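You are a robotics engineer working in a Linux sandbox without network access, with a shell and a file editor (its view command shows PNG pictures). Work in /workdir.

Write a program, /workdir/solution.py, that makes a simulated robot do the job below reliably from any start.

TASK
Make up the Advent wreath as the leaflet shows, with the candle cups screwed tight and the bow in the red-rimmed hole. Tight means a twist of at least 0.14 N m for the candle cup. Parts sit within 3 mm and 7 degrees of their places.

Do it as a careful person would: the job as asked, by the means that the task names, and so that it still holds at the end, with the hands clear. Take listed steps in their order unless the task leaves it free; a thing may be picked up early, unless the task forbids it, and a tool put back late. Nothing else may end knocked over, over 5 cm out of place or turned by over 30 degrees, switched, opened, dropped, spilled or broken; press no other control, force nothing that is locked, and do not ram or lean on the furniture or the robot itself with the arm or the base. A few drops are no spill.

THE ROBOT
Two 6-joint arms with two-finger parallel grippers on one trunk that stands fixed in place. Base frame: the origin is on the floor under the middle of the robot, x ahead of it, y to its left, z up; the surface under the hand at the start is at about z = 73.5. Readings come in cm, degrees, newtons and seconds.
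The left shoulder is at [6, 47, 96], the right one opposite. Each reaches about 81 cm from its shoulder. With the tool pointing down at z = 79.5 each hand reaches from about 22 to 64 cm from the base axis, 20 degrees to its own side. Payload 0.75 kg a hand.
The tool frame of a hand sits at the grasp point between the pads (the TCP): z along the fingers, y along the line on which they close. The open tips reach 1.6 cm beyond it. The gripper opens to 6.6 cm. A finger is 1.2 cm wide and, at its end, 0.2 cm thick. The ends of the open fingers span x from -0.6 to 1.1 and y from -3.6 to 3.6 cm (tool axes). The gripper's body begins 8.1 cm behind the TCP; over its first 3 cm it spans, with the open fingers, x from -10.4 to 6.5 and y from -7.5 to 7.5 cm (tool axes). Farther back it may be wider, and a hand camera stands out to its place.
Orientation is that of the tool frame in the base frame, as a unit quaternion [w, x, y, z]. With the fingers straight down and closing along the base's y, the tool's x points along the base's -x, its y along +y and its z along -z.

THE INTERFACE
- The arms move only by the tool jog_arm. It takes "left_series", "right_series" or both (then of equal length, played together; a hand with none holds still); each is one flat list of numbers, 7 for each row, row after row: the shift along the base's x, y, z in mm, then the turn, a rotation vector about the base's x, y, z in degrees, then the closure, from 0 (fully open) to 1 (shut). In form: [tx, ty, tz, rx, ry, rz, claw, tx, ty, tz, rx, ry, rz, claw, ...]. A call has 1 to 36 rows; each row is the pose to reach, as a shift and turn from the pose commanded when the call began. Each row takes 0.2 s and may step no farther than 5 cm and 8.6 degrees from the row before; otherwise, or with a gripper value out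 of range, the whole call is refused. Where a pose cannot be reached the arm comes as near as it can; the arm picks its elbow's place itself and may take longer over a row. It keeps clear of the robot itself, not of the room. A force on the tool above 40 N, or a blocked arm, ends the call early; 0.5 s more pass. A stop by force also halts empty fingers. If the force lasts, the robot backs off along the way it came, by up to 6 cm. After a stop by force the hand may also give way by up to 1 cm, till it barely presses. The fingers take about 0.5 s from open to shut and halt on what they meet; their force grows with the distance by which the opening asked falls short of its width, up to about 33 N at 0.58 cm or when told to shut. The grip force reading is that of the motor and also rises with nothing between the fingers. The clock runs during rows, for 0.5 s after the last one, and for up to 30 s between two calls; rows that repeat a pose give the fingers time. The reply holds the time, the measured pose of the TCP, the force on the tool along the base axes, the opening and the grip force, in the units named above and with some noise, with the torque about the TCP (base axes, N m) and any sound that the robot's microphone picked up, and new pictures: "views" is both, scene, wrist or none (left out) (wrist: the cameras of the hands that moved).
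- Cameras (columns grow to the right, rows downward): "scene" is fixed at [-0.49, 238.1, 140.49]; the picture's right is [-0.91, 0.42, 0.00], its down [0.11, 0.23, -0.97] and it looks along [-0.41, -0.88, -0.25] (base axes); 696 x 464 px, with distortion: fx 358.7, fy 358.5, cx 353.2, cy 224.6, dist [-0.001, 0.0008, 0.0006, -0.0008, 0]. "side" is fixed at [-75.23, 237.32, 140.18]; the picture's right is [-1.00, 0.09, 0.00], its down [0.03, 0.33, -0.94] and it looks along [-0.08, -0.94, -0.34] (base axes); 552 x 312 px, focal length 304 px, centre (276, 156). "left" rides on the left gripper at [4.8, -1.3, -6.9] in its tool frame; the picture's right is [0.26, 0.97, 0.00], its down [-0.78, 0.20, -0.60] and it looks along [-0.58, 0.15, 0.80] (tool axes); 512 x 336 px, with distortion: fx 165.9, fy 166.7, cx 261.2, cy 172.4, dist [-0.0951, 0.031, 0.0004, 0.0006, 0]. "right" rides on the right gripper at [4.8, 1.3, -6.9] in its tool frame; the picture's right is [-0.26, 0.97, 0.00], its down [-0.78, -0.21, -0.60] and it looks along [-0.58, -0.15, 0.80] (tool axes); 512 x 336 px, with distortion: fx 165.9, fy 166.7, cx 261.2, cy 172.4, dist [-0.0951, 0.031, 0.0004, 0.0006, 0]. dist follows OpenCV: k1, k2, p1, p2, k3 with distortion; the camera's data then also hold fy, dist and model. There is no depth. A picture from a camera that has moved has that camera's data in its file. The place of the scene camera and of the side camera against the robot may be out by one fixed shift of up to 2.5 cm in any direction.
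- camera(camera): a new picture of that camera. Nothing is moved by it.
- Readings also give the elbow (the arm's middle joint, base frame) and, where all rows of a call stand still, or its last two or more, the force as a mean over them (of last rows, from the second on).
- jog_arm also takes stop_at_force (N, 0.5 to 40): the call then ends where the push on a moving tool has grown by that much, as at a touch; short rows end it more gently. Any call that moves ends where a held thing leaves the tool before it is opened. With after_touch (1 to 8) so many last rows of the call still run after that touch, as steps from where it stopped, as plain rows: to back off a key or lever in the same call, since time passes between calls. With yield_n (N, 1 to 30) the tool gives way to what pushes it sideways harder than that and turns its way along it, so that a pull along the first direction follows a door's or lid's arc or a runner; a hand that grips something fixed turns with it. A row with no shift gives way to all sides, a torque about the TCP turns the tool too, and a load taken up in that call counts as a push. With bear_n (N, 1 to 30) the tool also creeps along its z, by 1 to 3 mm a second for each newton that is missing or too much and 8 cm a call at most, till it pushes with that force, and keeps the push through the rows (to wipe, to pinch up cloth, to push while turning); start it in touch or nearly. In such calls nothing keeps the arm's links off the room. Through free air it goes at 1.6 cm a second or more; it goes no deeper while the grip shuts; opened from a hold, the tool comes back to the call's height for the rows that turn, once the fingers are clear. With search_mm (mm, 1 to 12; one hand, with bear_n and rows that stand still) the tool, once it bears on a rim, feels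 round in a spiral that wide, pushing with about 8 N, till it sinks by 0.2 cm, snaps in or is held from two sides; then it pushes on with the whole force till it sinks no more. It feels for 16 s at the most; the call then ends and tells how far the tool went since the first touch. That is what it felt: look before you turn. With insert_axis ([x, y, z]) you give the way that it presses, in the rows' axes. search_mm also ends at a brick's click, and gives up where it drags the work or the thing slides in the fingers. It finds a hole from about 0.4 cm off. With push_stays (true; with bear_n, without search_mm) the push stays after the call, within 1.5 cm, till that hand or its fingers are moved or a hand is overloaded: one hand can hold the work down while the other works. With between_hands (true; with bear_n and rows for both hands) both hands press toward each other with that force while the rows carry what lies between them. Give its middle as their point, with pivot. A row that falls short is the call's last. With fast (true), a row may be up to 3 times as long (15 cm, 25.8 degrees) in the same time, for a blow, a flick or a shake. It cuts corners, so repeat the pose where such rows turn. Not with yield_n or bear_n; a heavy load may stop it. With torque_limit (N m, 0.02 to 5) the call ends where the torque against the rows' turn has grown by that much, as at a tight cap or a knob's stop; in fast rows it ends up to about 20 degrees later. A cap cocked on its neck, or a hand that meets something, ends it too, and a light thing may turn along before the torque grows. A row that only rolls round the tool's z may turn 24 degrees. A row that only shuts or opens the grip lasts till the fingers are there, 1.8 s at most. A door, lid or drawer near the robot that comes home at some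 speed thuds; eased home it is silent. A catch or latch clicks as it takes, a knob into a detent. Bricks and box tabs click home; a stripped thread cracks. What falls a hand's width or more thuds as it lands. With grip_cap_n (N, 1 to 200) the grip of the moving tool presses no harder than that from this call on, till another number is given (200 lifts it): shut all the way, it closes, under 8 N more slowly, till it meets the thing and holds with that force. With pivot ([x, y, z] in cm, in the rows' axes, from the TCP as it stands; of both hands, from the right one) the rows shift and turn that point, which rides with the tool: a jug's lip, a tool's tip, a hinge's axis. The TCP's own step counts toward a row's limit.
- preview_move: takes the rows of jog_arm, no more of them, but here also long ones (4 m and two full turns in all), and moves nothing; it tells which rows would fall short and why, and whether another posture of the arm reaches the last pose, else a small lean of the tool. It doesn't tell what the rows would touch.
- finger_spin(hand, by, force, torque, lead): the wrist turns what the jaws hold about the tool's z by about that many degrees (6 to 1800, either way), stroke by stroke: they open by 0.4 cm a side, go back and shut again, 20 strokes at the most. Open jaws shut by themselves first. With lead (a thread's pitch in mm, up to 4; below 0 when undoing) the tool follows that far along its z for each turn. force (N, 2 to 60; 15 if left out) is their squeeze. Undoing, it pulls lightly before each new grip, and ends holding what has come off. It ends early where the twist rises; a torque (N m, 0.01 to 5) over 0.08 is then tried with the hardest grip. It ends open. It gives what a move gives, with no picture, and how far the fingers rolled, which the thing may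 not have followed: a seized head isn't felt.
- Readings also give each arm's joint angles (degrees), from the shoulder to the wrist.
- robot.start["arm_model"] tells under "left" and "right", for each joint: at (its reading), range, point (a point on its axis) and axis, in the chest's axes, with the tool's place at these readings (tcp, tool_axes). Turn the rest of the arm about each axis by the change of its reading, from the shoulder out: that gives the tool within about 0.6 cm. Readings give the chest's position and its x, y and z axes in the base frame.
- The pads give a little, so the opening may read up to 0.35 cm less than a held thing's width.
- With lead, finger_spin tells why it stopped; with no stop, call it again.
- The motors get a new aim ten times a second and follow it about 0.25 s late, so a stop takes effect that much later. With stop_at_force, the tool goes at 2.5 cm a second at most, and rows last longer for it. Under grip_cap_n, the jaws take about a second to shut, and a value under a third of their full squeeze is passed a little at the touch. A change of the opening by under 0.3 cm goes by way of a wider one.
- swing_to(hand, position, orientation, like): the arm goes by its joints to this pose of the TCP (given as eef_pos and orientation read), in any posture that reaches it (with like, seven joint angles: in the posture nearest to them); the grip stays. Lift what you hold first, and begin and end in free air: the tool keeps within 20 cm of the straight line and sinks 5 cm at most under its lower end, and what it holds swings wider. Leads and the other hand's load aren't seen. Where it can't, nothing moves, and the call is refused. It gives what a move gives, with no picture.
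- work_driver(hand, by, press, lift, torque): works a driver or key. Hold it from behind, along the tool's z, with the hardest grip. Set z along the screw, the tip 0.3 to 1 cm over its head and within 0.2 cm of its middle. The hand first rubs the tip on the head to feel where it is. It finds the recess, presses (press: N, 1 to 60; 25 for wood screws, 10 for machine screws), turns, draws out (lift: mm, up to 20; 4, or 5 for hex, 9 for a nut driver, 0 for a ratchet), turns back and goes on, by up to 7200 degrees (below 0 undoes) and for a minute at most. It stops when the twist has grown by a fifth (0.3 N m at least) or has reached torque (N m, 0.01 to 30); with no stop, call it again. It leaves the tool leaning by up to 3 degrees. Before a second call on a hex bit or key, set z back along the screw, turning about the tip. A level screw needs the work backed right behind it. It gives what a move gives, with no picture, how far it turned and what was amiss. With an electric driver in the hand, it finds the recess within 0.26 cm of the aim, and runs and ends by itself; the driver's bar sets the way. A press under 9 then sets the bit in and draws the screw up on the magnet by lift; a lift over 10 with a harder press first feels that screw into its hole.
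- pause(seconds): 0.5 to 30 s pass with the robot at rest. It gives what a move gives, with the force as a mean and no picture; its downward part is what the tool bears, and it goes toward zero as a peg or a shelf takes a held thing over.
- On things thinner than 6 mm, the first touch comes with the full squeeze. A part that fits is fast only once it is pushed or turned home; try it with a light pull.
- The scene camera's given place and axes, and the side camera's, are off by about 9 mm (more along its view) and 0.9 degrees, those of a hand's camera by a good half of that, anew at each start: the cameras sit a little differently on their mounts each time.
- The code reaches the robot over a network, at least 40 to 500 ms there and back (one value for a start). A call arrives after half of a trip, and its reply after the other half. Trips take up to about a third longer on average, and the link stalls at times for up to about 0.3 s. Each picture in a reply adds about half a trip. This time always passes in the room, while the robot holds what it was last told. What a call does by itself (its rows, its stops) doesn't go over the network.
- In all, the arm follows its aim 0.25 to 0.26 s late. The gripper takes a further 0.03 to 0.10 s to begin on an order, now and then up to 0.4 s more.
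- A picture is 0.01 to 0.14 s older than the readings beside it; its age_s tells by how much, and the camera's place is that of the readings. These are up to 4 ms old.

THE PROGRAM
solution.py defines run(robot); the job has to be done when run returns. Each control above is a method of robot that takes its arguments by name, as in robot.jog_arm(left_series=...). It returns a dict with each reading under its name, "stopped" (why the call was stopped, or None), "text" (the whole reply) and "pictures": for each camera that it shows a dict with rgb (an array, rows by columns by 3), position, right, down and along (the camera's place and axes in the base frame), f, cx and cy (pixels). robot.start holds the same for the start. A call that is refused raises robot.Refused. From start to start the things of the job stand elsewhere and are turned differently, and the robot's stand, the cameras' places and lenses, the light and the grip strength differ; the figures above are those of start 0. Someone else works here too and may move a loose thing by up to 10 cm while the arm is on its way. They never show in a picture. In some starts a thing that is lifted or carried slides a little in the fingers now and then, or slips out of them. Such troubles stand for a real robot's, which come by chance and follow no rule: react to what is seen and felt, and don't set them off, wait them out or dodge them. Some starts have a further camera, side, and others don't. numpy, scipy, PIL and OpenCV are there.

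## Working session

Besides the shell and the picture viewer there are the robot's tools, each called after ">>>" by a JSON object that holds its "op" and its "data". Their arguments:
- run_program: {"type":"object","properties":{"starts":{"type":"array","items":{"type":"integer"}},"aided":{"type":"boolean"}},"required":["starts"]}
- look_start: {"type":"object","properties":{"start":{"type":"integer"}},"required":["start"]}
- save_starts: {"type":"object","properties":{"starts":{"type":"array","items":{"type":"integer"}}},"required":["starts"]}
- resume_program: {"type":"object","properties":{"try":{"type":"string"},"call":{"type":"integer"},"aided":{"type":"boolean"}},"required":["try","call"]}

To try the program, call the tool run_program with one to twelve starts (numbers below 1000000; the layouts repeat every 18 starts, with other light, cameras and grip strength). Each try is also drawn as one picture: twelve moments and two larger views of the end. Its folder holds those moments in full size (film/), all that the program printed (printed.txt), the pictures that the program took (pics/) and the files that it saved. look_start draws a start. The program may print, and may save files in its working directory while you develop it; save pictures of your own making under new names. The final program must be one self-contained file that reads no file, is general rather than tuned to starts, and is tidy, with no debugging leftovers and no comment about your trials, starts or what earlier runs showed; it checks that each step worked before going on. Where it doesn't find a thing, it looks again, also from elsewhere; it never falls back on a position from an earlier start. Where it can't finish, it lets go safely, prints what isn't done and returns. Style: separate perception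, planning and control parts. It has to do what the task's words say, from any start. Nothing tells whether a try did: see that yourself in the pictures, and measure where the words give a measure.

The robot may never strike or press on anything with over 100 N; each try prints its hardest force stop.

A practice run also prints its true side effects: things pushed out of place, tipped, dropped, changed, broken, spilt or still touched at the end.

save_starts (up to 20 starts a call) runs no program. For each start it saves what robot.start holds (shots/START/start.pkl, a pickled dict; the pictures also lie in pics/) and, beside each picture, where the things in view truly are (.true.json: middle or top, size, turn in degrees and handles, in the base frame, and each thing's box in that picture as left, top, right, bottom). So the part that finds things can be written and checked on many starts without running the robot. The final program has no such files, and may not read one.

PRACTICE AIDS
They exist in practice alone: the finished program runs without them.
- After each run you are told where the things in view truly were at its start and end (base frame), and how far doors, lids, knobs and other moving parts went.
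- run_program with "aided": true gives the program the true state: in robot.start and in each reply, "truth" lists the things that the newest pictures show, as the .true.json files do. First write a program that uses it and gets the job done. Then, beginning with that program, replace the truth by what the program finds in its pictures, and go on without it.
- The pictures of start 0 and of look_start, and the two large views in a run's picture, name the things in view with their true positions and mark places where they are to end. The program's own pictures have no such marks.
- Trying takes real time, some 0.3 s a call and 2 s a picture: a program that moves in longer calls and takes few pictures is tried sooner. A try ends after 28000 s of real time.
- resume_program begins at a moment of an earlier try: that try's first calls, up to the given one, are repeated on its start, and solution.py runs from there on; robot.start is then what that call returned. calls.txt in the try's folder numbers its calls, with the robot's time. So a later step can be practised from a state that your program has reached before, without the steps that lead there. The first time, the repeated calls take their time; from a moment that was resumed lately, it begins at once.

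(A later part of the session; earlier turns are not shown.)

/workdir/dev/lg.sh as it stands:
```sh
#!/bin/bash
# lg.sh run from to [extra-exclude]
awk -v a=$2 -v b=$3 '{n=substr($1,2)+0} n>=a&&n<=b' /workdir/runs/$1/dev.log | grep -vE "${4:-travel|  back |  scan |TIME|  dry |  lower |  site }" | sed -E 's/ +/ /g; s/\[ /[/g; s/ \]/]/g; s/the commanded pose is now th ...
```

```bash
cd /workdir/dev; grep -E "TROUBLE|CRASH|MESS|Error|LOW" /tmp/w/dry_start202/dev.log | cut -c1-160 | head -24; rm -rf src_030; cp -r ../src src_030
```

```text
[156] MESS cup 0 None 
[156] MESS move 105.00 
[464] MESS cup 105 None 
[464] MESS move 105.00 
[489] MESS cup 105 None 
[489] MESS move 180.00 
[489]   move right 7.10 0.30 [-1.26  0.    2.65] [-0.64  0.    0.77] (array([38.33, -4.98, 75.47]), 180) LOW 
[494] MESS TROUBLE Trouble('the fingers missed the cup') 
[498] MESS cup 105 None 
[498] MESS move 180.00 
[498]   move right 10.10 0.30 [-1.26  0.    2.65] [-0.64  0.    0.77] (array([38.33, -4.98, 75.47]), 180) LOW 
[503] MESS TROUBLE Trouble('the fingers missed the cup') 
[507] MESS cup 105 None 
[507] MESS move 180.00 
[507]   move right 13.10 0.30 [-1.26  0.    2.65] [-0.64  0.    0.77] (array([38.33, -4.98, 75.47]), 180) LOW 
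[512] MESS TROUBLE Trouble('the fingers missed the cup') 
[667] MESS bow 0 None 
[667] MESS move 48.00 
[691] MESS bow 48 None 
[691] MESS move 135.00 
```

>>> {"op": "run_program", "data": {"starts": [74,79,82,78,202,204,210,216,205,207,209,213], "aided": true}}

```text
start 74: the program ran to its end; ended at 2456 s after 932 calls; force stops 0; side effects: none; picture: runs/030_start74/film.png
truly, at the start (base frame, cm): pink candle middle [53.6, 26.2, 81.2], turned -90.0 degrees; purple candle middle [53.6, 37.4, 81.2], turned -90.0 degrees; purple candle middle [53.6, 31.8, 81.2], turned -90.0 degrees; purple candle middle [53.6, 20.6, 81.2], turned -90.0 degrees; pine cone pick middle [56.7, -30.1, 76.2], turned -26.0 degrees; pine cone pick middle [42.4, -50.9, 75.3], turned 43.0 degrees; pine cone pick middle [28.2, -28.9, 75.9], turned -5.0 degrees; pine cone pick middle [38.3, -53.3, 75.0], turned 158.0 degrees; red bauble pick middle [49.3, -24.9, 75.6], turned 129.0 degrees; red bauble pick middle [53.8, -55.3, 74.7], turned -153.0 degrees; gold bauble pick middle [47.0, -23.4, 77.0], turned 172.0 degrees; gold bauble pick middle [34.5, -55.8, 74.7], turned -53.0 degrees; bow pick middle [37.1, -23.5, 76.2], turned -103.0 degrees; candle cup middle [32.5, 30.4, 76.0], turned 159.0 degrees; candle cup middle [29.1, 38.6, 76.0], turned -49.0 degrees; candle cup middle [58.3, 36.8, 76.0], turned 103.0 degrees
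truly, at the end (base frame, cm): pink candle middle [31.9, -8.0, 85.1], turned -1.0 degrees; purple candle middle [48.9, -8.4, 85.1], turned 0.0 degrees; purple candle middle [49.3, 8.5, 85.1], turned -76.0 degrees; purple candle middle [32.3, 9.0, 85.1], turned -166.0 degrees; pine cone pick middle [36.4, 11.5, 78.4], turned -166.0 degrees; pine cone pick middle [35.8, -10.8, 78.4], turned 137.0 degrees; pine cone pick middle [44.8, -11.0, 78.4], turned -80.0 degrees; pine cone pick middle [45.3, 11.3, 78.4], turned 158.0 degrees; red bauble pick middle [40.9, 12.3, 78.1], turned 83.0 degrees; red bauble pick middle [40.3, -11.7, 78.1], turned -103.0 degrees; gold bauble pick middle [52.3, 2.5, 78.1], turned 170.0 degrees; gold bauble pick middle [52.2, -2.5, 78.1], turned -149.0 degrees; bow pick middle [28.5, 0.6, 77.8], turned 49.0 degrees; candle cup middle [49.2, 8.6, 79.1], turned -116.0 degrees; candle cup middle [31.9, -8.0, 79.1], turned 12.0 degrees; candle cup middle [32.3, 9.0, 79.1], turned -10.0 degrees
Trying the gold again: the gold is no longer there
Trying the gold again: the gold has moved
The wreath is made up.

start 79: the program ran to its end; ended at 2744 s after 937 calls; force stops 0; side effects: none; picture: runs/030_start79/film.png
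truly, at the start (base frame, cm): pink candle middle [53.6, 26.2, 81.2], turned -90.0 degrees; purple candle middle [53.6, 37.4, 81.2], turned -90.0 degrees; purple candle middle [53.6, 31.8, 81.2], turned -90.0 degrees; purple candle middle [53.6, 20.6, 81.2], turned -90.0 degrees; pine cone pick middle [50.6, -23.0, 75.9], turned 172.0 degrees; pine cone pick middle [34.7, -35.2, 75.9], turned 172.0 degrees; pine cone pick middle [37.7, -30.8, 75.9], turned 46.0 degrees; pine cone pick middle [65.8, -35.9, 75.9], turned -94.0 degrees; red bauble pick middle [50.9, -40.0, 75.6], turned -10.0 degrees; red bauble pick middle [56.5, -18.4, 75.6], turned 26.0 degrees; gold bauble pick middle [23.4, -31.8, 75.6], turned -130.0 degrees; gold bauble pick middle [42.7, -44.9, 75.3], turned -1.0 degrees; bow pick middle [39.5, -22.1, 77.0], turned 9.0 degrees; candle cup middle [52.9, 46.4, 75.3], turned -59.0 degrees; candle cup middle [29.4, 39.8, 76.0], turned 45.0 degrees; candle cup middle [61.3, 33.4, 76.0], turned 121.0 degrees
truly, at the end (base frame, cm): pink candle middle [32.5, -8.3, 85.1], turned -16.0 degrees; purple candle middle [49.4, -8.6, 85.1], turned -14.0 degrees; purple candle middle [49.7, 8.4, 85.1], turned 62.0 degrees; purple candle middle [32.7, 8.6, 85.1], turned 91.0 degrees; pine cone pick middle [36.8, 11.2, 78.4], turned 169.0 degrees; pine cone pick middle [45.4, -11.2, 78.4], turned -60.0 degrees; pine cone pick middle [36.4, -11.0, 78.4], turned 76.0 degrees; pine cone pick middle [45.8, 11.1, 78.4], turned -102.0 degrees; red bauble pick middle [40.9, -12.0, 78.1], turned 158.0 degrees; red bauble pick middle [41.3, 12.0, 78.1], turned -35.0 degrees; gold bauble pick middle [52.9, 2.4, 78.1], turned -129.0 degrees; gold bauble pick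 middle [52.8, -2.6, 78.1], turned -4.0 degrees; bow pick middle [29.1, 0.2, 77.8], turned -171.0 degrees; candle cup middle [32.7, 8.6, 79.1], turned -10.0 degrees; candle cup middle [49.4, -8.6, 79.1], turned 140.0 degrees; candle cup middle [32.5, -8.3, 79.1], turned -36.0 degrees
Trying the cup again: the cup is no longer there
The wreath is made up.

start 82: the program ran to its end; ended at 2520 s after 969 calls; force stops 0; side effects: none; picture: runs/030_start82/film.png
truly, at the start (base frame, cm): pink candle middle [53.6, 26.2, 81.2], turned -90.0 degrees; purple candle middle [53.6, 37.4, 81.2], turned -90.0 degrees; purple candle middle [53.6, 31.8, 81.2], turned -90.0 degrees; purple candle middle [53.6, 20.6, 81.2], turned -90.0 degrees; pine cone pick middle [58.0, -36.8, 75.9], turned -114.0 degrees; pine cone pick middle [63.8, -29.7, 75.9], turned 162.0 degrees; pine cone pick middle [28.6, -25.9, 75.9], turned -137.0 degrees; pine cone pick middle [40.8, -33.5, 76.3], turned 33.0 degrees; red bauble pick middle [41.5, -36.3, 76.6], turned -167.0 degrees; red bauble pick middle [65.4, -54.8, 74.7], turned -72.0 degrees; gold bauble pick middle [38.8, -31.8, 76.4], turned 2.0 degrees; gold bauble pick middle [45.8, -35.9, 77.6], turned 30.0 degrees; bow pick middle [32.9, -20.9, 77.0], turned -23.0 degrees; candle cup middle [41.3, 24.2, 76.0], turned -65.0 degrees; candle cup middle [39.5, 45.6, 75.3], turned 156.0 degrees; candle cup middle [47.0, 48.2, 75.1], turned -8.0 degrees
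truly, at the end (base frame, cm): pink candle middle [32.0, -7.8, 85.1], turned -16.0 degrees; purple candle middle [49.0, -7.9, 85.1], turned -45.0 degrees; purple candle middle [49.0, 9.1, 85.1], turned 60.0 degrees; purple candle middle [32.1, 9.1, 85.1], turned -166.0 degrees; pine cone pick middle [45.0, 11.7, 78.4], turned 9.0 degrees; pine cone pick middle [45.0, -10.5, 78.4], turned -170.0 degrees; pine cone pick middle [36.0, -10.5, 78.4], turned 43.0 degrees; pine cone pick middle [36.0, 11.7, 78.4], turned -15.0 degrees; red bauble pick middle [40.5, 12.6, 78.1], turned 173.0 degrees; red bauble pick middle [40.5, -11.4, 78.1], turned -107.0 degrees; gold bauble pick middle [52.3, 3.1, 78.1], turned -147.0 degrees; gold bauble pick middle [52.3, -1.9, 78.1], turned 35.0 degrees; bow pick middle [28.5, 0.6, 77.8], turned -171.0 degrees; candle cup middle [49.0, 9.1, 79.1], turned -139.0 degrees; candle cup middle [32.0, 9.1, 79.1], turned -137.0 degrees; candle cup middle [49.0, -7.9, 79.1], turned 140.0 degrees
Trying the cup again: the cup can't be put in as it is held
Trying the gold again: the gold has moved
The wreath is made up.

start 78: the program ran to its end; ended at 2538 s after 965 calls; force stops 0; side effects: none; picture: runs/030_start78/film.png
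truly, at the start (base frame, cm): pink candle middle [53.6, 26.2, 81.2], turned -90.0 degrees; purple candle middle [53.6, 37.4, 81.2], turned -90.0 degrees; purple candle middle [53.6, 31.8, 81.2], turned -90.0 degrees; purple candle middle [53.6, 20.6, 81.2], turned -90.0 degrees; pine cone pick middle [40.9, -31.1, 76.2], turned 27.0 degrees; pine cone pick middle [38.2, -35.7, 75.9], turned -103.0 degrees; pine cone pick middle [32.3, -36.8, 75.9], turned 90.0 degrees; red bauble pick middle [45.1, -45.9, 74.7], turned -38.0 degrees; red bauble pick middle [57.0, -24.9, 75.6], turned 2.0 degrees; gold bauble pick middle [69.5, -24.7, 75.6], turned -4.0 degrees; gold bauble pick middle [47.8, -15.5, 75.6], turned 89.0 degrees; bow pick middle [27.1, -31.9, 77.0], turned 74.0 degrees; candle cup middle [60.3, 35.7, 76.0], turned -51.0 degrees; candle cup middle [48.4, 20.5, 76.0], turned 178.0 degrees; candle cup middle [47.2, 43.2, 76.0], turned -44.0 degrees; candle cup middle [32.4, 38.8, 76.0], turned -61.0 degrees
truly, at the end (base frame, cm): pink candle middle [32.4, -8.4, 85.1], turned -14.0 degrees; purple candle middle [49.3, -8.6, 85.1], turned -45.0 degrees; purple candle middle [49.5, 8.4, 85.1], turned 62.0 degrees; purple candle middle [32.5, 8.5, 85.1], turned -165.0 degrees; pine cone pick middle [45.5, 11.1, 78.4], turned -13.0 degrees; pine cone pick middle [36.5, 11.2, 78.4], turned -46.0 degrees; pine cone pick middle [45.3, -11.1, 78.4], turned 0.0 degrees; pine cone pick middle [36.3, -11.1, 78.4], turned 75.0 degrees; red bauble pick middle [40.8, -12.0, 78.1], turned 62.0 degrees; red bauble pick middle [41.0, 12.0, 78.1], turned 67.0 degrees; gold bauble pick middle [52.7, 2.4, 78.1], turned -103.0 degrees; gold bauble pick middle [52.6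, -2.5, 78.1], turned -121.0 degrees; bow pick middle [28.9, 0.1, 77.8], turned 92.0 degrees; candle cup middle [32.5, 8.6, 79.1], turned -171.0 degrees; candle cup middle [32.4, -8.4, 79.1], turned 44.0 degrees; candle cup middle [49.5, 8.4, 79.1], turned 5.0 degrees
The wreath is made up.

start 202: the program ran to its end; ended at 2122 s after 842 calls; force stops 0; side effects: none; picture: runs/030_start202/film.png
truly, at the start (base frame, cm): pink candle middle [53.6, 31.2, 81.2], turned -90.0 degrees; purple candle middle [53.6, 42.4, 81.2], turned -90.0 degrees; purple candle middle [53.6, 36.8, 81.2], turned -90.0 degrees; purple candle middle [53.6, 25.6, 81.2], turned -90.0 degrees; pine cone pick middle [50.3, -48.9, 75.0], turned 167.0 degrees; pine cone pick middle [39.1, -38.0, 76.2], turned -61.0 degrees; pine cone pick middle [39.8, -26.7, 76.2], turned 69.0 degrees; pine cone pick middle [65.4, -28.1, 75.9], turned 102.0 degrees; red bauble pick middle [46.6, -27.2, 75.6], turned 130.0 degrees; red bauble pick middle [29.8, -27.8, 75.6], turned 139.0 degrees; gold bauble pick middle [46.3, -11.0, 75.6], turned 162.0 degrees; gold bauble pick middle [57.9, -32.1, 75.6], turned 89.0 degrees; bow pick middle [29.3, -23.9, 76.2], turned -31.0 degrees; candle cup middle [40.3, 31.6, 76.0], turned -91.0 degrees; candle cup middle [32.0, 42.6, 76.0], turned -137.0 degrees; candle cup middle [42.6, 43.8, 76.0], turned 66.0 degrees
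truly, at the end (base frame, cm): pink candle middle [53.7, 31.2, 81.2], turned -90.0 degrees; purple candle middle [53.7, 42.4, 81.2], turned -90.0 degrees; purple candle middle [53.7, 36.8, 81.2], turned -90.0 degrees; purple candle middle [53.7, 25.6, 81.2], turned -90.0 degrees; pine cone pick middle [36.1, -5.9, 78.4], turned 109.0 degrees; pine cone pick middle [45.1, -6.2, 78.4], turned 6.0 degrees; pine cone pick middle [36.9, 16.3, 78.4], turned -45.0 degrees; pine cone pick middle [45.9, 16.0, 78.4], turned 121.0 degrees; red bauble pick middle [46.6, -27.3, 75.6], turned 137.0 degrees; red bauble pick middle [28.1, -29.6, 75.6], turned -143.0 degrees; gold bauble pick middle [58.0, -32.1, 75.6], turned 89.0 degrees; bow pick middle [29.0, 5.5, 77.8], turned -159.0 degrees; candle cup middle [49.2, -3.8, 79.1], turned -112.0 degrees; candle cup middle [32.2, -3.2, 79.1], turned 32.0 degrees; candle cup middle [49.8, 13.2, 79.1], turned 19.0 degrees; candle cup middle [32.8, 13.8, 79.1], turned 70.0 degrees
Not done: gold at -12 degrees, gold at 12 degrees, red at -90 degrees, red at 90 degrees, purple at -45 degrees, purple at 45 degrees, pink at -135 degrees, purple at 135 degrees

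start 204: the program ran to its end; ended at 2096 s after 804 calls; force stops 0; side effects: none; picture: runs/030_start204/film.png
truly, at the start (base frame, cm): pink candle middle [53.6, 26.2, 81.2], turned -90.0 degrees; purple candle middle [53.6, 37.4, 81.2], turned -90.0 degrees; purple candle middle [53.6, 31.8, 81.2], turned -90.0 degrees; purple candle middle [53.6, 20.6, 81.2], turned -90.0 degrees; pine cone pick middle [55.6, -47.2, 75.3], turned -89.0 degrees; pine cone pick middle [40.9, -31.1, 76.2], turned 27.0 degrees; pine cone pick middle [38.2, -35.7, 75.9], turned -103.0 degrees; pine cone pick middle [32.3, -36.8, 75.9], turned 90.0 degrees; red bauble pick middle [45.1, -45.9, 74.7], turned -38.0 degrees; red bauble pick middle [57.0, -24.9, 75.6], turned 2.0 degrees; gold bauble pick middle [69.5, -24.7, 75.6], turned -4.0 degrees; gold bauble pick middle [47.8, -15.5, 75.6], turned 89.0 degrees; bow pick middle [27.1, -31.9, 77.0], turned 74.0 degrees; candle cup middle [60.3, 35.7, 76.0], turned -51.0 degrees; candle cup middle [48.4, 20.5, 76.0], turned 178.0 degrees; candle cup middle [47.2, 43.2, 76.0], turned -44.0 degrees
truly, at the end (base frame, cm): pink candle middle [53.6, 26.2, 81.2], turned -90.0 degrees; purple candle middle [53.7, 37.4, 81.2], turned -90.0 degrees; purple candle middle [53.6, 31.8, 81.2], turned -90.0 degrees; purple candle middle [53.6, 20.6, 81.2], turned -90.0 degrees; pine cone pick middle [45.6, 11.1, 78.4], turned -11.0 degrees; pine cone pick middle [36.6, 11.1, 78.4], turned -46.0 degrees; pine cone pick middle [45.4, -11.2, 78.4], turned -14.0 degrees; pine cone pick middle [36.5, -11.1, 78.4], turned 90.0 degrees; red bauble pick middle [45.1, -45.9, 74.7], turned -38.0 degrees; red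 bauble pick middle [57.1, -24.9, 75.6], turned 0.0 degrees; gold bauble pick middle [69.6, -24.8, 75.6], turned -12.0 degrees; gold bauble pick middle [47.9, -15.7, 75.6], turned 89.0 degrees; bow pick middle [29.0, 0.0, 77.8], turned 147.0 degrees; candle cup middle [32.5, -8.5, 79.1], turned -5.0 degrees; candle cup middle [32.6, 8.5, 79.1], turned -77.0 degrees; candle cup middle [49.5, 8.4, 79.1], turned 7.0 degrees
Trying the cup again: the cup is no longer there
Not done: gold at -12 degrees, gold at 12 degrees, red at -90 degrees, red at 90 degrees, purple at -45 degrees, purple at 45 degrees, pink at -135 degrees, purple at 135 degrees

start 210: the program ran to its end; ended at 2290 s after 953 calls; force stops 0; side effects: none; picture: runs/030_start210/film.png
truly, at the start (base frame, cm): pink candle middle [53.6, 31.2, 81.2], turned -90.0 degrees; purple candle middle [53.6, 42.4, 81.2], turned -90.0 degrees; purple candle middle [53.6, 36.8, 81.2], turned -90.0 degrees; purple candle middle [53.6, 25.6, 81.2], turned -90.0 degrees; pine cone pick middle [64.9, -35.1, 75.9], turned -156.0 degrees; pine cone pick middle [57.1, -45.4, 75.3], turned 73.0 degrees; pine cone pick middle [50.0, -25.8, 75.9], turned 3.0 degrees; pine cone pick middle [31.2, -17.3, 75.9], turned 141.0 degrees; red bauble pick middle [56.6, -14.1, 75.6], turned 19.0 degrees; red bauble pick middle [54.7, -37.5, 75.6], turned 31.0 degrees; gold bauble pick middle [34.7, -10.0, 75.6], turned 80.0 degrees; gold bauble pick middle [22.6, -7.6, 75.6], turned 86.0 degrees; bow pick middle [27.6, -28.7, 77.0], turned 145.0 degrees; candle cup middle [31.1, 26.4, 76.0], turned 147.0 degrees; candle cup middle [45.4, 43.2, 76.0], turned -57.0 degrees; candle cup middle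 [36.9, 37.4, 76.0], turned -166.0 degrees
truly, at the end (base frame, cm): pink candle middle [53.7, 31.2, 81.2], turned -90.0 degrees; purple candle middle [53.7, 42.4, 81.2], turned -90.0 degrees; purple candle middle [53.7, 36.8, 81.2], turned -90.0 degrees; purple candle middle [53.7, 25.6, 81.2], turned -90.0 degrees; pine cone pick middle [35.9, -5.6, 78.4], turned 78.0 degrees; pine cone pick middle [44.9, -5.8, 78.4], turned 99.0 degrees; pine cone pick middle [36.5, 16.7, 78.4], turned -166.0 degrees; pine cone pick middle [45.4, 16.4, 78.4], turned -127.0 degrees; red bauble pick middle [56.7, -14.1, 75.6], turned 19.0 degrees; red bauble pick middle [54.8, -37.5, 75.6], turned 32.0 degrees; gold bauble pick middle [34.6, -10.2, 75.6], turned 80.0 degrees; gold bauble pick middle [22.8, -7.5, 75.6], turned 78.0 degrees; bow pick middle [28.7, 5.7, 77.8], turned -52.0 degrees; candle cup middle [32.4, 14.1, 79.1], turned 118.0 degrees; candle cup middle [48.9, -3.3, 79.1], turned -125.0 degrees; candle cup middle [32.0, -2.8, 79.1], turned -1.0 degrees
Trying the cup again: stopped in row 10 (right hand): the held thing left the tool; the commanded pose is now the measured one
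Not done: gold at -12 degrees, gold at 12 degrees, red at -90 degrees, red at 90 degrees, purple at -45 degrees, purple at 45 degrees, pink at -135 degrees, purple at 135 degrees

start 216: the program ran to its end; ended at 2398 s after 940 calls; force stops 0; side effects: none; picture: runs/030_start216/film.png
truly, at the start (base frame, cm): pink candle middle [53.6, 21.2, 81.2], turned -90.0 degrees; purple candle middle [53.6, 32.4, 81.2], turned -90.0 degrees; purple candle middle [53.6, 26.8, 81.2], turned -90.0 degrees; purple candle middle [53.6, 15.6, 81.2], turned -90.0 degrees; pine cone pick middle [29.9, -22.6, 75.9], turned -63.0 degrees; pine cone pick middle [59.0, -34.1, 75.9], turned 48.0 degrees; pine cone pick middle [36.3, -57.5, 75.0], turned 36.0 degrees; pine cone pick middle [37.9, -21.2, 75.9], turned 105.0 degrees; red bauble pick middle [63.9, -41.1, 75.6], turned 0.0 degrees; red bauble pick middle [47.2, -38.3, 75.6], turned -129.0 degrees; gold bauble pick middle [69.9, -34.8, 75.6], turned 13.0 degrees; gold bauble pick middle [37.1, -54.9, 75.3], turned 67.0 degrees; bow pick middle [29.2, -33.8, 77.0], turned 162.0 degrees; candle cup middle [40.5, 35.7, 76.0], turned -146.0 degrees; candle cup middle [37.5, 23.2, 76.0], turned -84.0 degrees; candle cup middle [38.0, 14.2, 76.0], turned 171.0 degrees
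truly, at the end (base frame, cm): pink candle middle [53.7, 21.2, 81.2], turned -90.0 degrees; purple candle middle [53.7, 32.4, 81.2], turned -90.0 degrees; purple candle middle [53.7, 26.8, 81.2], turned -90.0 degrees; purple candle middle [53.7, 15.6, 81.2], turned -90.0 degrees; pine cone pick middle [36.3, -16.2, 78.4], turned 67.0 degrees; pine cone pick middle [44.9, 6.1, 78.4], turned 94.0 degrees; pine cone pick middle [35.9, 6.0, 78.4], turned 81.0 degrees; red bauble pick middle [63.8, -41.0, 75.6], turned 9.0 degrees; red bauble pick middle [47.2, -38.3, 75.6], turned -138.0 degrees; gold bauble pick middle [70.0, -34.8, 75.6], turned 4.0 degrees; gold bauble pick middle [35.8, -54.9, 74.7], turned -161.0 degrees; bow pick middle [28.6, -5.3, 77.8], turned -94.0 degrees; candle cup middle [48.9, 3.6, 79.1], turned 74.0 degrees; candle cup middle [32.0, 3.3, 79.1], turned -41.0 degrees; candle cup middle [49.2, -13.4, 79.1], turned -65.0 degrees; candle cup middle [32.3, -13.7, 79.1], turned -57.0 degrees
Trying the cup again: stopped in row 10 (left hand): the held thing left the tool; the commanded pose is now the measured one
Trying the cup again: the fingers missed the cup
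Trying the cup again: the fingers missed the cup
Trying the cup again: the fingers missed the cup
Trying the cup again: the cup is no longer there
Trying the cone again: stopped in row 12 (left hand): the held thing left the tool; the commanded pose is now the measured one
Not done: gold at -12 degrees, gold at 12 degrees, red at -90 degrees, red at 90 degrees, purple at -45 degrees, purple at 45 degrees, pink at -135 degrees, purple at 135 degrees

start 205: the program ran to its end; ended at 3980 s after 1225 calls; force stops 0; side effects: adv cone2 on the floor; picture: runs/030_start205/film.png
truly, at the start (base frame, cm): pink candle middle [53.6, 26.2, 81.2], turned -90.0 degrees; purple candle middle [53.6, 37.4, 81.2], turned -90.0 degrees; purple candle middle [53.6, 31.8, 81.2], turned -90.0 degrees; purple candle middle [53.6, 20.6, 81.2], turned -90.0 degrees; pine cone pick middle [50.6, -23.0, 75.9], turned 172.0 degrees; pine cone pick middle [34.7, -35.2, 75.9], turned 172.0 degrees; pine cone pick middle [37.7, -30.8, 75.9], turned 46.0 degrees; pine cone pick middle [65.8, -35.9, 75.9], turned -94.0 degrees; red bauble pick middle [50.9, -40.0, 75.6], turned -10.0 degrees; red bauble pick middle [56.5, -18.4, 75.6], turned 26.0 degrees; gold bauble pick middle [23.4, -31.8, 75.6], turned -130.0 degrees; gold bauble pick middle [42.7, -44.9, 75.3], turned -1.0 degrees; bow pick middle [39.5, -22.1, 77.0], turned 9.0 degrees; candle cup middle [52.9, 46.4, 75.3], turned -59.0 degrees; candle cup middle [29.4, 39.8, 76.0], turned 45.0 degrees; candle cup middle [61.3, 33.4, 76.0], turned 121.0 degrees
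truly, at the end (base frame, cm): pink candle middle [32.4, -8.2, 85.1], turned -15.0 degrees; purple candle middle [49.3, -8.6, 85.1], turned 1.0 degrees; purple candle middle [49.7, 8.4, 85.1], turned 63.0 degrees; purple candle middle [32.7, 8.8, 85.1], turned 106.0 degrees; pine cone pick middle [45.7, 11.1, 78.4], turned 46.0 degrees; pine cone pick middle [45.2, -11.1, 78.4], turned -60.0 degrees; pine cone pick middle [10.5, -55.0, 1.5], turned 23.0 degrees; pine cone pick middle [36.3, -10.9, 78.4], turned 167.0 degrees; red bauble pick middle [40.7, -11.9, 78.1], turned 167.0 degrees; red bauble pick middle [41.3, 12.1, 78.1], turned 111.0 degrees; gold bauble pick middle [52.8, 2.3, 78.1], turned -112.0 degrees; gold bauble pick middle [52.7, -2.7, 78.1], turned 5.0 degrees; bow pick middle [29.0, 0.4, 77.8], turned -170.0 degrees; candle cup middle [49.7, 8.4, 79.1], turned 131.0 degrees; candle cup middle [49.3, -8.6, 79.1], turned 90.0 degrees; candle cup middle [32.7, 8.8, 79.1], turned 148.0 degrees
Trying the cup again: the cup has moved
Trying the cup again: the cup slipped out
Trying the cup again: the cup slipped out
Trying the cup again: the cup slipped out
Trying the cup again: the cup slipped out
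Trying the cone again: the cone slipped out
Trying the cone again: the cone slipped out
Trying the cone again: the cone is no longer there
Trying the cone again: no cone to be found
Trying the cone again: no cone to be found
Trying the cone again: no cone to be found
Trying the cone again: no cone to be found
Trying the cone again: no cone to be found
Trying the cone again: no cone to be found
Not done: cone at 112 degrees

start 207: the program ran to its end; ended at 3803 s after 1331 calls; force stops 0; side effects: none; picture: runs/030_start207/film.png
truly, at the start (base frame, cm): pink candle middle [53.6, 26.2, 81.2], turned -90.0 degrees; purple candle middle [53.6, 37.4, 81.2], turned -90.0 degrees; purple candle middle [53.6, 31.8, 81.2], turned -90.0 degrees; purple candle middle [53.6, 20.6, 81.2], turned -90.0 degrees; pine cone pick middle [46.7, -16.5, 75.9], turned -22.0 degrees; red bauble pick middle [20.9, -29.1, 75.3], turned -141.0 degrees; red bauble pick middle [40.6, -40.8, 75.6], turned -101.0 degrees; gold bauble pick middle [38.6, -35.2, 75.6], turned -64.0 degrees; gold bauble pick middle [69.8, -29.4, 75.6], turned -32.0 degrees; bow pick middle [37.5, -28.5, 76.3], turned -165.0 degrees; candle cup middle [59.0, 32.8, 76.0], turned -166.0 degrees; candle cup middle [26.5, 29.6, 76.0], turned 67.0 degrees; candle cup middle [62.6, 39.7, 76.0], turned 44.0 degrees; candle cup middle [33.1, 39.0, 76.0], turned 156.0 degrees; fir ring middle [41.1, 0.0, 76.3], turned -90.0 degrees; wreath project board middle [49.3, 0.0, 75.2], turned -90.0 degrees
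truly, at the end (base frame, cm): pink candle middle [31.8, -8.2, 85.1], turned -14.0 degrees; purple candle middle [48.8, -8.6, 85.1], turned 3.0 degrees; purple candle middle [49.1, 8.4, 85.1], turned 61.0 degrees; purple candle middle [32.1, 8.8, 85.1], turned -166.0 degrees; pine cone pick middle [45.2, 11.2, 78.4], turned 158.0 degrees; pine cone pick middle [44.7, -11.1, 78.4], turned -107.0 degrees; pine cone pick middle [35.7, -10.9, 78.4], turned -57.0 degrees; pine cone pick middle [36.2, 11.3, 78.4], turned -77.0 degrees; red bauble pick middle [40.2, -11.9, 78.1], turned 106.0 degrees; red bauble pick middle [40.7, 12.1, 78.1], turned -80.0 degrees; gold bauble pick middle [52.3, 2.4, 78.1], turned -131.0 degrees; gold bauble pick middle [52.1, -2.6, 78.1], turned -98.0 degrees; bow pick middle [28.5, 0.4, 77.8], turned -97.0 degrees; candle cup middle [32.1, 8.8, 79.1], turned 2.0 degrees; candle cup middle [49.1, 8.4, 79.1], turned -78.0 degrees; candle cup middle [31.8, -8.2, 79.1], turned 79.0 degrees
Trying the cup again: the cup slipped out
Trying the cup again: the cup is no longer there
Trying the cup again: the fingers missed the cup
Trying the cup again: the cup slipped out
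Trying the cone again: the cone slipped out
Trying the cone again: the cone slipped out
Trying the cone again: the cone slipped out
Trying the cone again: the cone can't be put in as it is held
Trying the cone again: the cone slipped out
Trying the cone again: the cone is no longer there
Trying the red again: the red can't be put in as it is held
The wreath is made up.

start 209: the program ran to its end; ended at 2679 s after 956 calls; force stops 0; side effects: none; picture: runs/030_start209/film.png
truly, at the start (base frame, cm): pink candle middle [53.6, 26.2, 81.2], turned -90.0 degrees; purple candle middle [53.6, 37.4, 81.2], turned -90.0 degrees; purple candle middle [53.6, 31.8, 81.2], turned -90.0 degrees; purple candle middle [53.6, 20.6, 81.2], turned -90.0 degrees; pine cone pick middle [47.5, -49.2, 75.0], turned 102.0 degrees; pine cone pick middle [57.1, -33.6, 76.2], turned 112.0 degrees; pine cone pick middle [39.6, -34.8, 75.9], turned -108.0 degrees; pine cone pick middle [29.1, -27.3, 75.9], turned 171.0 degrees; red bauble pick middle [37.6, -59.2, 74.7], turned -161.0 degrees; red bauble pick middle [49.5, -17.2, 75.6], turned 120.0 degrees; gold bauble pick middle [30.9, -53.3, 74.7], turned 56.0 degrees; gold bauble pick middle [63.6, -27.8, 75.6], turned 30.0 degrees; bow pick middle [50.6, -35.9, 76.3], turned -50.0 degrees; candle cup middle [31.1, 24.7, 76.0], turned 164.0 degrees; candle cup middle [27.7, 32.8, 76.0], turned -92.0 degrees; candle cup middle [41.0, 19.1, 76.0], turned 128.0 degrees
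truly, at the end (base frame, cm): pink candle middle [32.3, -8.6, 85.1], turned 1.0 degrees; purple candle middle [49.2, -8.7, 85.1], turned -45.0 degrees; purple candle middle [49.4, 8.2, 85.1], turned 63.0 degrees; purple candle middle [32.5, 8.4, 85.1], turned -164.0 degrees; pine cone pick middle [45.2, -11.3, 78.4], turned -90.0 degrees; pine cone pick middle [36.5, 11.0, 78.4], turned -136.0 degrees; pine cone pick middle [36.2, -11.2, 78.4], turned 79.0 degrees; pine cone pick middle [45.4, 10.9, 78.4], turned 79.0 degrees; red bauble pick middle [40.9, 11.8, 78.1], turned 108.0 degrees; red bauble pick middle [40.7, -12.2, 78.1], turned 106.0 degrees; gold bauble pick middle [52.6, 2.2, 78.1], turned -58.0 degrees; bow pick middle [28.9, -0.1, 77.8], turned -61.0 degrees; candle cup middle [32.3, -8.6, 79.1], turned 43.0 degrees; candle cup middle [49.2, -8.8, 79.1], turned 116.0 degrees; candle cup middle [49.4, 8.2, 79.1], turned 177.0 degrees; candle cup middle [32.4, 8.4, 79.1], turned -49.0 degrees
Trying the cup again: the cup slipped out
Trying the cup again: the cup slipped out
Trying the cup again: the fingers missed the cup
Trying the cup again: the cup slipped out
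Trying the bow again: the bow slipped out
Trying the cone again: the cone slipped out
Trying the cone again: the cone slipped out
The wreath is made up.

start 213: the program ran to its end; ended at 3502 s after 1225 calls; force stops 0; side effects: none; picture: runs/030_start213/film.png
truly, at the start (base frame, cm): pink candle middle [53.6, 26.2, 81.2], turned -90.0 degrees; purple candle middle [53.6, 37.4, 81.2], turned -90.0 degrees; purple candle middle [53.6, 31.8, 81.2], turned -90.0 degrees; purple candle middle [53.6, 20.6, 81.2], turned -90.0 degrees; pine cone pick middle [53.6, -19.9, 78.0], turned -90.0 degrees; pine cone pick middle [38.6, -31.9, 75.9], turned 128.0 degrees; pine cone pick middle [46.8, -54.5, 75.3], turned 98.0 degrees; pine cone pick middle [57.2, -46.3, 75.0], turned -156.0 degrees; red bauble pick middle [48.3, -40.6, 75.6], turned -122.0 degrees; red bauble pick middle [73.7, -34.1, 75.6], turned 0.0 degrees; gold bauble pick middle [27.4, -11.7, 75.6], turned -156.0 degrees; gold bauble pick middle [40.5, -55.8, 74.7], turned -96.0 degrees; bow pick middle [33.9, -36.2, 77.0], turned -176.0 degrees; candle cup middle [29.8, 33.4, 76.0], turned -167.0 degrees; candle cup middle [35.2, 43.0, 76.0], turned 147.0 degrees; candle cup middle [31.1, 22.8, 76.0], turned 105.0 degrees
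truly, at the end (base frame, cm): pink candle middle [32.1, -8.1, 85.1], turned -15.0 degrees; purple candle middle [49.1, -8.3, 85.1], turned -43.0 degrees; purple candle middle [49.3, 8.7, 85.1], turned 64.0 degrees; purple candle middle [32.3, 8.8, 85.1], turned -167.0 degrees; pine cone pick middle [36.3, 11.5, 78.4], turned 165.0 degrees; pine cone pick middle [45.3, 11.4, 78.4], turned -144.0 degrees; pine cone pick middle [45.1, -10.9, 78.4], turned -32.0 degrees; pine cone pick middle [36.1, -10.8, 78.4], turned 124.0 degrees; red bauble pick middle [40.6, -11.7, 78.1], turned -100.0 degrees; red bauble pick middle [40.8, 12.3, 78.1], turned -157.0 degrees; gold bauble pick middle [52.4, -2.3, 78.1], turned -105.0 degrees; gold bauble pick middle [52.4, 2.7, 78.1], turned -112.0 degrees; bow pick middle [28.7, 0.4, 77.8], turned 65.0 degrees; candle cup middle [49.1, -8.3, 79.1], turned -54.0 degrees; candle cup middle [32.1, -8.1, 79.1], turned -30.0 degrees; candle cup middle [49.3, 8.7, 79.1], turned -140.0 degrees
Trying the cup again: the fingers missed the cup
Trying the cup again: the cup is no longer there
Trying the cup again: the cup is no longer there
Trying the cup again: the fingers missed the cup
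Trying the cup again: the cup slipped out
Trying the cup again: the cup slipped out
Trying the cone again: the cone slipped out
Trying the cone again: the cone slipped out
Trying the cone again: the cone slipped out
Trying the cone again: the cone slipped out
The wreath is made up.
```

```bash
cd /workdir/dev; for r in ../runs/030_*; do grep -A8 "LOW" $r/dev.log | grep -vE "travel|lower|TIME" | awk -v r=${r##*start} '/LOW/{printf "\n%s %s ax%s ", r, $1, ""; n=0} / at /{gsub(/ +/," "); match($0,/at \[[^]]*\]/); printf "%s ", substr($0,RSTART,RLENGTH)} / gap /{printf "gap %s ", $3} /in hand/{printf "inhand %s %s ", $(NF-2), $(NF-1)} /TROUBLE/{printf "TROUBLE %s", substr($0,index($0,"(")+2,40)}'; done; echo; echo; X="travel|  back |  scan |TIME|  dry |  lower |  site |rival|recheck"; for r in 210 216; do for n in $(grep "TROUBLE.*left the tool" ../runs/030_start$r/dev.log | sed -E 's/^\[([0-9]+)\].*/\1/'); do W=170 bash lg.sh 030_start$r $((n-7)) $n "$X" | tail -7; echo; done; done
```

```text
204 [752] ax at [ 0. -0.05 -0.05] gap 0.43 inhand 4.83 0.69 
207 [587] ax at [-0.09 -0.03 0.07] gap 0.25 inhand 5.66 0.55 
207 [946] ax at [ 0.04 0.09 -0.03] gap 0.46 inhand 0.06 0.00 
209 [678] ax at [ 0.04 -0.04 0.08] gap 0.27 inhand 1.17 0.68 
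210 [451] ax at [ 0.02 -0.15 0.26] gap 2.01 inhand 1.34 0.66 
210 [473] ax at [0.11 0.08 0.28] gap 2.11 inhand 0.82 0.72 
210 [816] ax at [-0.08 -0.17 -0.04] gap 0.29 inhand 4.74 0.56 
210 [880] ax at [0.02 0.14 0.22] gap 0.49 inhand 2.20 0.30 
213 [946] ax at [0.05 0.09 0.01] gap 0.47 inhand 7.83 0.00 
216 [446] ax at [ 0.07 -0.1 -0.05] gap 2.11 inhand 0.19 0.48 
216 [474] ax at [ 0.16 -0.06 0.26] gap 2.12 inhand 0.36 0.69 
74 [602] ax at [-0. 0.08 0. ] gap 0.29 inhand 0.11 0.00 
78 [602] ax at [0. 0.01 0.02] gap 0.23 inhand 9.55 0.68 
79 [605] ax at [-0.04 0.07 -0.08] gap 0.48 inhand 3.01 0.58 
82 [584] ax at [-0.05 0.02 -0.01] gap 0.48 inhand 6.52 0.51 

[74] inspect cup [41.24 5.35 76.75] [-0.1 0.05 0.] 0 0.98 #5
[74] move right 1.80 0.15 [0.04 0. 0.76] [-0.31 0. -0.95] None 
[75] pregrasp [-0.02 0.01 -0.] 0.87 #6
[77] at [-0.06 -0.06 -0.04] [-7.5 -12.8 2.6] 
[78] gap 2.60 22.70 
[79] !! stopped in row 10 (right hand): the held thing left the tool;  
[79] TROUBLE Trouble('stopped in row 10 (right hand): the held thing left the tool; ') 

[179] inspect cup [40.41 35.81 76.6] [-0.06 -0.1 0.24] 0 0.90 #13
[179] move left 2.00 0.15 [0.04 0. 0.76] [-0.31 0. -0.95] None 
[180] pregrasp [-0.07 -0.04 0.06] 0.87 #14
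[182] at [-0.03 -0.04 0.04] [3. 0.1 3.] 
[183] gap 2.54 32.10 
[184] !! stopped in row 10 (left hand): the held thing left the tool;  
[184] TROUBLE Trouble('stopped in row 10 (left hand): the held thing left the tool; ') 

[843] inspect cone [37.16 -4.95 75.77] [-0.31 0.24 -0.24] 91 0.61 #93
[843] move left 3.10 0.15 [0.2 0. 0.92] [-0.92 0. -0.39] None 
[844] pregrasp [-0.15 0.01 0.02] 0.56 #94
[846] at [0.02 -0.1 -0.] [-5.9 10.4 3.1] 
[847] gap 2.87 31.90 
[849] !! stopped in row 12 (left hand): the held thing left the tool;  
[849] TROUBLE Trouble('stopped in row 12 (left hand): the held thing left the tool; ') 
```

```bash
cd /workdir/dev; X="travel|  back |  scan |TIME|  dry |  lower |  site |rival|recheck|STEP"; for r in 216 207 209 213; do for n in $(grep "TROUBLE.*missed the cup" ../runs/030_start$r/dev.log | sed -E 's/^\[([0-9]+)\].*/\1/'); do echo -n "$r: "; W=150 bash lg.sh 030_start$r $((n-5)) $n "$X|TROUBLE" | tail -5; done; done
```

```text
216: [285] inspect cup [48.23 32.3 76.43] [-0.11 0.04 0.05] 0 0.71 #21
[285] move left 3.30 0.15 [0.24 0. 0.78] [0.5 0. -0.87] (array([40.84, -8.3 , 76.78]), 0) 
[286] pregrasp [-0.12 -0.15 -0.01] 0.87 #22
[288] at [-0.05 -0.04 -0.06] [-5.8 2.4 4.5] 
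[289] gap 3.23 32.40 
216: [294] inspect cup [48.25 32.19 76.32] [0.03 -0.12 -0.1] 0 0.72 #23
[294] move left 3.40 0.15 [-0. 0. 0.78] [-0.5 0. -0.87] (array([40.84, -8.3 , 76.78]), 0) 
[296] pregrasp [0.13 0.16 0.22] 0.82 #24
[298] at [-0.04 -0.05 0.15] [-6.2 3.4 4.8] 
[299] gap 3.26 32.00 
216: [466] inspect cup [37.09 -26.13 75.73] [-0.65 -0.16 0.25] 110 0.60 #39
[466] move right 14.10 0.15 [0.37 0. 1.] [1. 0. -0.] (array([37.82, -4.98, 76.84]), 53) 
[467] pregrasp [0.16 0.05 0.12] 0.37 #40
[469] at [-0. -0.24 -0.01] [-1.8 0.5 5.5] 
[470] gap 3.38 31.90 
207: 209: 213: 213: [333] inspect cup [35.42 42.92 76.55] [-0.08 0.04 -0.09] 0 0.84 #27
[333] move left 2.00 0.15 [0.04 0. 0.76] [-0.31 0. -0.95] None 
[334] pregrasp [0.1 -0.06 0.01] 0.83 #28
[336] at [-0.06 -0.03 0.01] [2.8 0.1 2.8] 
[337] gap 3.30 30.70 
```

```bash
cd /workdir; sed -n 1,60p src/10_geometry.py; sed -n 215,412p src/60_control.py | grep -v "# dev$"
```

```text
"""Makes up the Advent wreath with two arms, guided by the cameras on their hands.

Perception calibrates the arms against the wreath's marks and finds the parts by their outlines. Planning chooses
grips, viewpoints and routes. Control moves the arms, lands parts in their places and screws the cups tight.
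The job takes the leaflet's steps in order, checks each, and begins it afresh after any trouble.
Lengths are in cm and angles in degrees throughout.
"""

import collections
import copy
import functools
import itertools

import cv2
import numpy as np
from scipy import ndimage
from scipy.sparse.csgraph import dijkstra
from scipy.spatial.distance import cdist
from scipy.spatial.transform import Rotation

# ======================================================================
# Geometry
# ======================================================================

SIDES = ("left", "right")
UP = np.array([0.0, 0.0, 1.0])
RAD = np.pi / 180


def other(side):
    return "right" if side == "left" else "left"


def norm(v):
    return np.linalg.norm(v, axis=-1)


def unit(v):
    v = np.asarray(v, float)
    return v / np.maximum(norm(v), 1e-12)[..., None]


def turn(vector):
    """Rotation matrix of a rotation vector."""
    return cv2.Rodrigues(np.asarray(vector, float) * RAD)[0]


def turn_vector(matrix):
    return Rotation.from_matrix(matrix).as_rotvec() / RAD


def angle_between(a, b):
    return np.arccos(np.clip(np.sum(unit(a) * unit(b), axis=-1), -1, 1)) / RAD


def heading(azimuth):
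    angle = np.asarray(azimuth, float) * RAD
    return np.stack([np.cos(angle), np.sin(angle), np.zeros_like(angle)], axis=-1)


        if any(posture is None for posture in path):
            raise Trouble("out of reach")
        return path

    def land(self, goal, run):
        """Rise, back off and come down the last run to a goal. Returns how far from it the foot ends."""
        arms, side = self.arms, self.side
        rise = arms.line(side, arms.pose(side)[0] + max(goal[2] + run - self.foot()[2], 0.1) * UP, step=0.7) or []
        path = self.down(goal, run)
        if not arms.follow(side, rise + 2 * [path[0] + self.back_off] + path, learn=0):
            raise Trouble(arms.reply["stopped"])
        return self.foot() - goal

    def rehearse(self, goal, run):
        miss = self.land(goal, run)
        self.rehearsals += 1
        self.error += miss * max(0.6, 1 / self.rehearsals)
        return miss

    def sway(self, depth, width):
        """Go on down by a depth while the last joint, which has least play, swings the foot to and fro."""
        arms, side = self.arms, self.side
        place, axes = arms.kinematics[side].forward(arms.aim[side])
        low = arms.kinematics[side].inverse(place - depth * UP, axes, arms.aim[side])
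        if low is None:
            raise Trouble("out of reach")
        rows = np.arange(1, 19)
        commands = np.linspace(arms.aim[side], low, len(rows) + 1)[1:]
        swing = min(width / max(abs(arms.held[side].foot[0]), 0.3) / RAD, 8.5)
        commands[:, 5] += swing * np.minimum(1, np.minimum(rows / 3, (19 - rows) / 6)) * np.sin(rows * np.pi / 3)
        if not arms.send(side, [*commands, low]):
            raise Trouble(arms.reply["stopped"])

    def feel(self, mouth):
        """Touch a stud's top with the cup's rim, then press the cup onto the stud or else feel round for the way onto
        it. Returns whether the cup sank."""
        self.land(mouth + 0.5 * frame(UP, self.axes[:, 1])[:, 1] - 0.4 * UP, 1.6)
        on_top = self.foot()[2] - 0.27
        self.land(mouth - 0.3 * UP, 1.8)
        self.sway(0.3, 0.2)
        if self.foot()[2] > on_top:
            self.arms.nudge(self.side, rows=2, bear_n=4, search_mm=4, insert_axis=[0, 0, -1])
        if self.foot()[2] > on_top:
            self.arms.come_free(self.side)
            return False
        return True

    def enter(self, mouth):
        """Lower the foot into a mouth, and on till it is home. Returns False if it stands on the rim instead."""
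        kind = self.arms.held[self.side].kind
        for _ in range(3):
            miss = self.rehearse(mouth + 0.25 * UP, 1.5)
            if norm(miss) < 0.1:
                break
        if kind == "cup":
            return self.feel(mouth)
        self.land(mouth - 0.3 * UP, 2.05)
        for depth, width, least in ((0.25, 0.45, 0.35), (0.8, 0.2, 0.85)):
            self.sway(depth, width)
            if self.foot()[2] > mouth[2] - least:
                return False
        home = mouth[2] - HANDLING[kind].depth + (0.3 if kind in PICKS else -0.1)
        for _ in range(3):
            if self.foot()[2] > home + 0.15:
                self.sway(min(self.foot()[2] - home, 0.6), 0.1)
        return True


class Screwing:
    """Turns a cup clockwise stroke by stroke, learning from each where its axis is."""

    RUN_IN, RISE, PUSH = 8.0, 0.5, 0.2
    THREAD = 1000.0
    # Twists (N m) over that of turning freely: suspect, tight, tight with a margin, and tight for certain.
    SUSPECT, ENOUGH, TIGHT, FIRM = 0.12, 0.17, 0.2, 0.26

    def __init__(self, arms, side, pivot, span, turned):
        self.arms, self.side, self.pivot, self.turned = arms, side, pivot, turned
        self.axes = arms.pose(side)[1]
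        self.ends = span[0], span[1] - self.RUN_IN
        self.free = []

    def angle(self):
        return turn_vector(self.arms.pose(self.side)[1] @ self.axes.T)[2]

    def miss(self):
        return self.arms.point(self.side, CUP_PAD) - self.pivot

    def twist(self):
        """The torque of the wrist's last joint, its own friction included."""
        return -np.dot(self.arms.reply[self.side + "_wrist_torque"], self.arms.pose(self.side)[1][:, 2])

    def excess(self):
        return self.twist() - np.median(self.free)

    def path(self, angles, heights, step):
        """Postures through some angles and heights."""
        stations = np.r_[0, np.cumsum(np.maximum(np.ceil(np.abs(np.diff(angles)) / step), 1))]
        path, q = [], self.arms.joints(self.side)
        for station in np.arange(stations[-1]) + 1:
            axes = about_z(np.interp(station, stations, angles)) @ self.axes
            place = self.pivot + np.interp(station, stations, heights) * UP - axes @ CUP_PAD
            q = self.arms.kinematics[self.side].inverse(place, axes, q)
            if q is None:
                raise Trouble("out of reach")
            path.append(q)
        return path

    def wind_back(self):
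        """Let go, swing back, and grip anew."""
        arms, side, start = self.arms, self.side, self.ends[1]
        arms.set_gap(side, SWING_GAP, hold=0)
        if not self.free:
            arms.come_free(side)
        for _ in range(4):
            now = self.angle()
            path = self.path([now, now, start + self.RUN_IN, start], [0, self.RISE, self.RISE, 0], 7.5)
            path.insert(-2, path[-3])
            ran = arms.follow(side, path, learn=0.7)
            if ran and norm(self.miss()) < 0.2:
                break
        if not ran or norm(self.miss()) > 0.45:
            raise Trouble("the fingers can't get round the cup")
        self.free.append(self.twist())
        arms.set_gap(side, 0, hold=0, grip_cap_n=40)
        if not 0.85 < arms.gap(side) / width_of("cup") < 1.15:
            raise Trouble("the fingers missed the cup")

    def turn(self, most, step=4.0, **options):
        """Turn on by an angle, or to the end of the stroke. Returns False if that was stopped."""
        start, before = self.angle(), self.miss()
        push = self.PUSH if most > 20 else self.PUSH / 2
        path = self.path([start, max(self.ends[0], start - most)], [-self.PUSH / 2, -push], step)
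        ran = self.arms.follow(self.side, path, settle=0, learn=0, **options)
        swept = self.angle() - start
        self.turned -= swept
        if self.arms.gap(self.side) < 0.8 * width_of("cup"):
            raise Trouble("the fingers slid off the cup")
        if swept < -45:
            spin = about_z(swept)[:2, :2]
            axis = np.linalg.solve(np.eye(2) - spin, self.miss()[:2] - spin @ before[:2])
            self.pivot = self.pivot + np.r_[np.clip(0.5 * axis, -0.2, 0.2), 0]
        return ran

    def spent(self):
        """Whether the hand is at the end of its stroke, or has rolled away round the cup."""
        return self.angle() < self.ends[0] + 4 or norm(self.miss()[:2]) > 0.4

    def stroke(self):
        """One stroke, in short turns at its start and near the thread's end. Returns whether the cup turned freely."""
        self.wind_back()
        most, torque = 12, 0.3
        while self.turn(most, torque_limit=torque) and self.excess() < self.SUSPECT + 0.1 * (len(self.free) < 3):
            if self.turned < self.THREAD:
                self.free.append(self.twist())
            if self.spent():
                return True
            most, torque = max(self.THREAD + 40 - self.turned, 12), 0.12 if self.turned < self.THREAD else 0.3
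        return False

    def creep(self):
        """Turn in small steps. Returns the greatest twist that two in a row bore, for it rises and falls as the pads
        slide over a tight cup's facets."""
        twists, peak = [], 0.0
        while len(twists) < 10 and peak < self.FIRM:
            if self.spent():
                self.wind_back()
            self.turn(4, 2)
            twists.append(self.excess())
            peak = max(peak, sum(twists[-2:]) / 2)
        return peak

    def tighten(self):
        """Screw the cup down till fresh grips in a row find it tight; more of them if that comes before the thread's
        end. Returns whether they did."""
        twists, limit = [], self.turned + 1.6 * self.THREAD
        while self.turned < limit:
            if twists:
                self.wind_back()
            elif self.stroke():
                continue
            twist = self.creep()
            twists = twists + [twist] if twist > self.SUSPECT else []
            spare = len(twists) - (2 if self.turned > self.THREAD else 5)
            if spare >= 0 and np.mean(twists[-2:]) > self.TIGHT or spare >= 2 and np.mean(twists[-4:]) > self.ENOUGH:
                return True
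        return False
```

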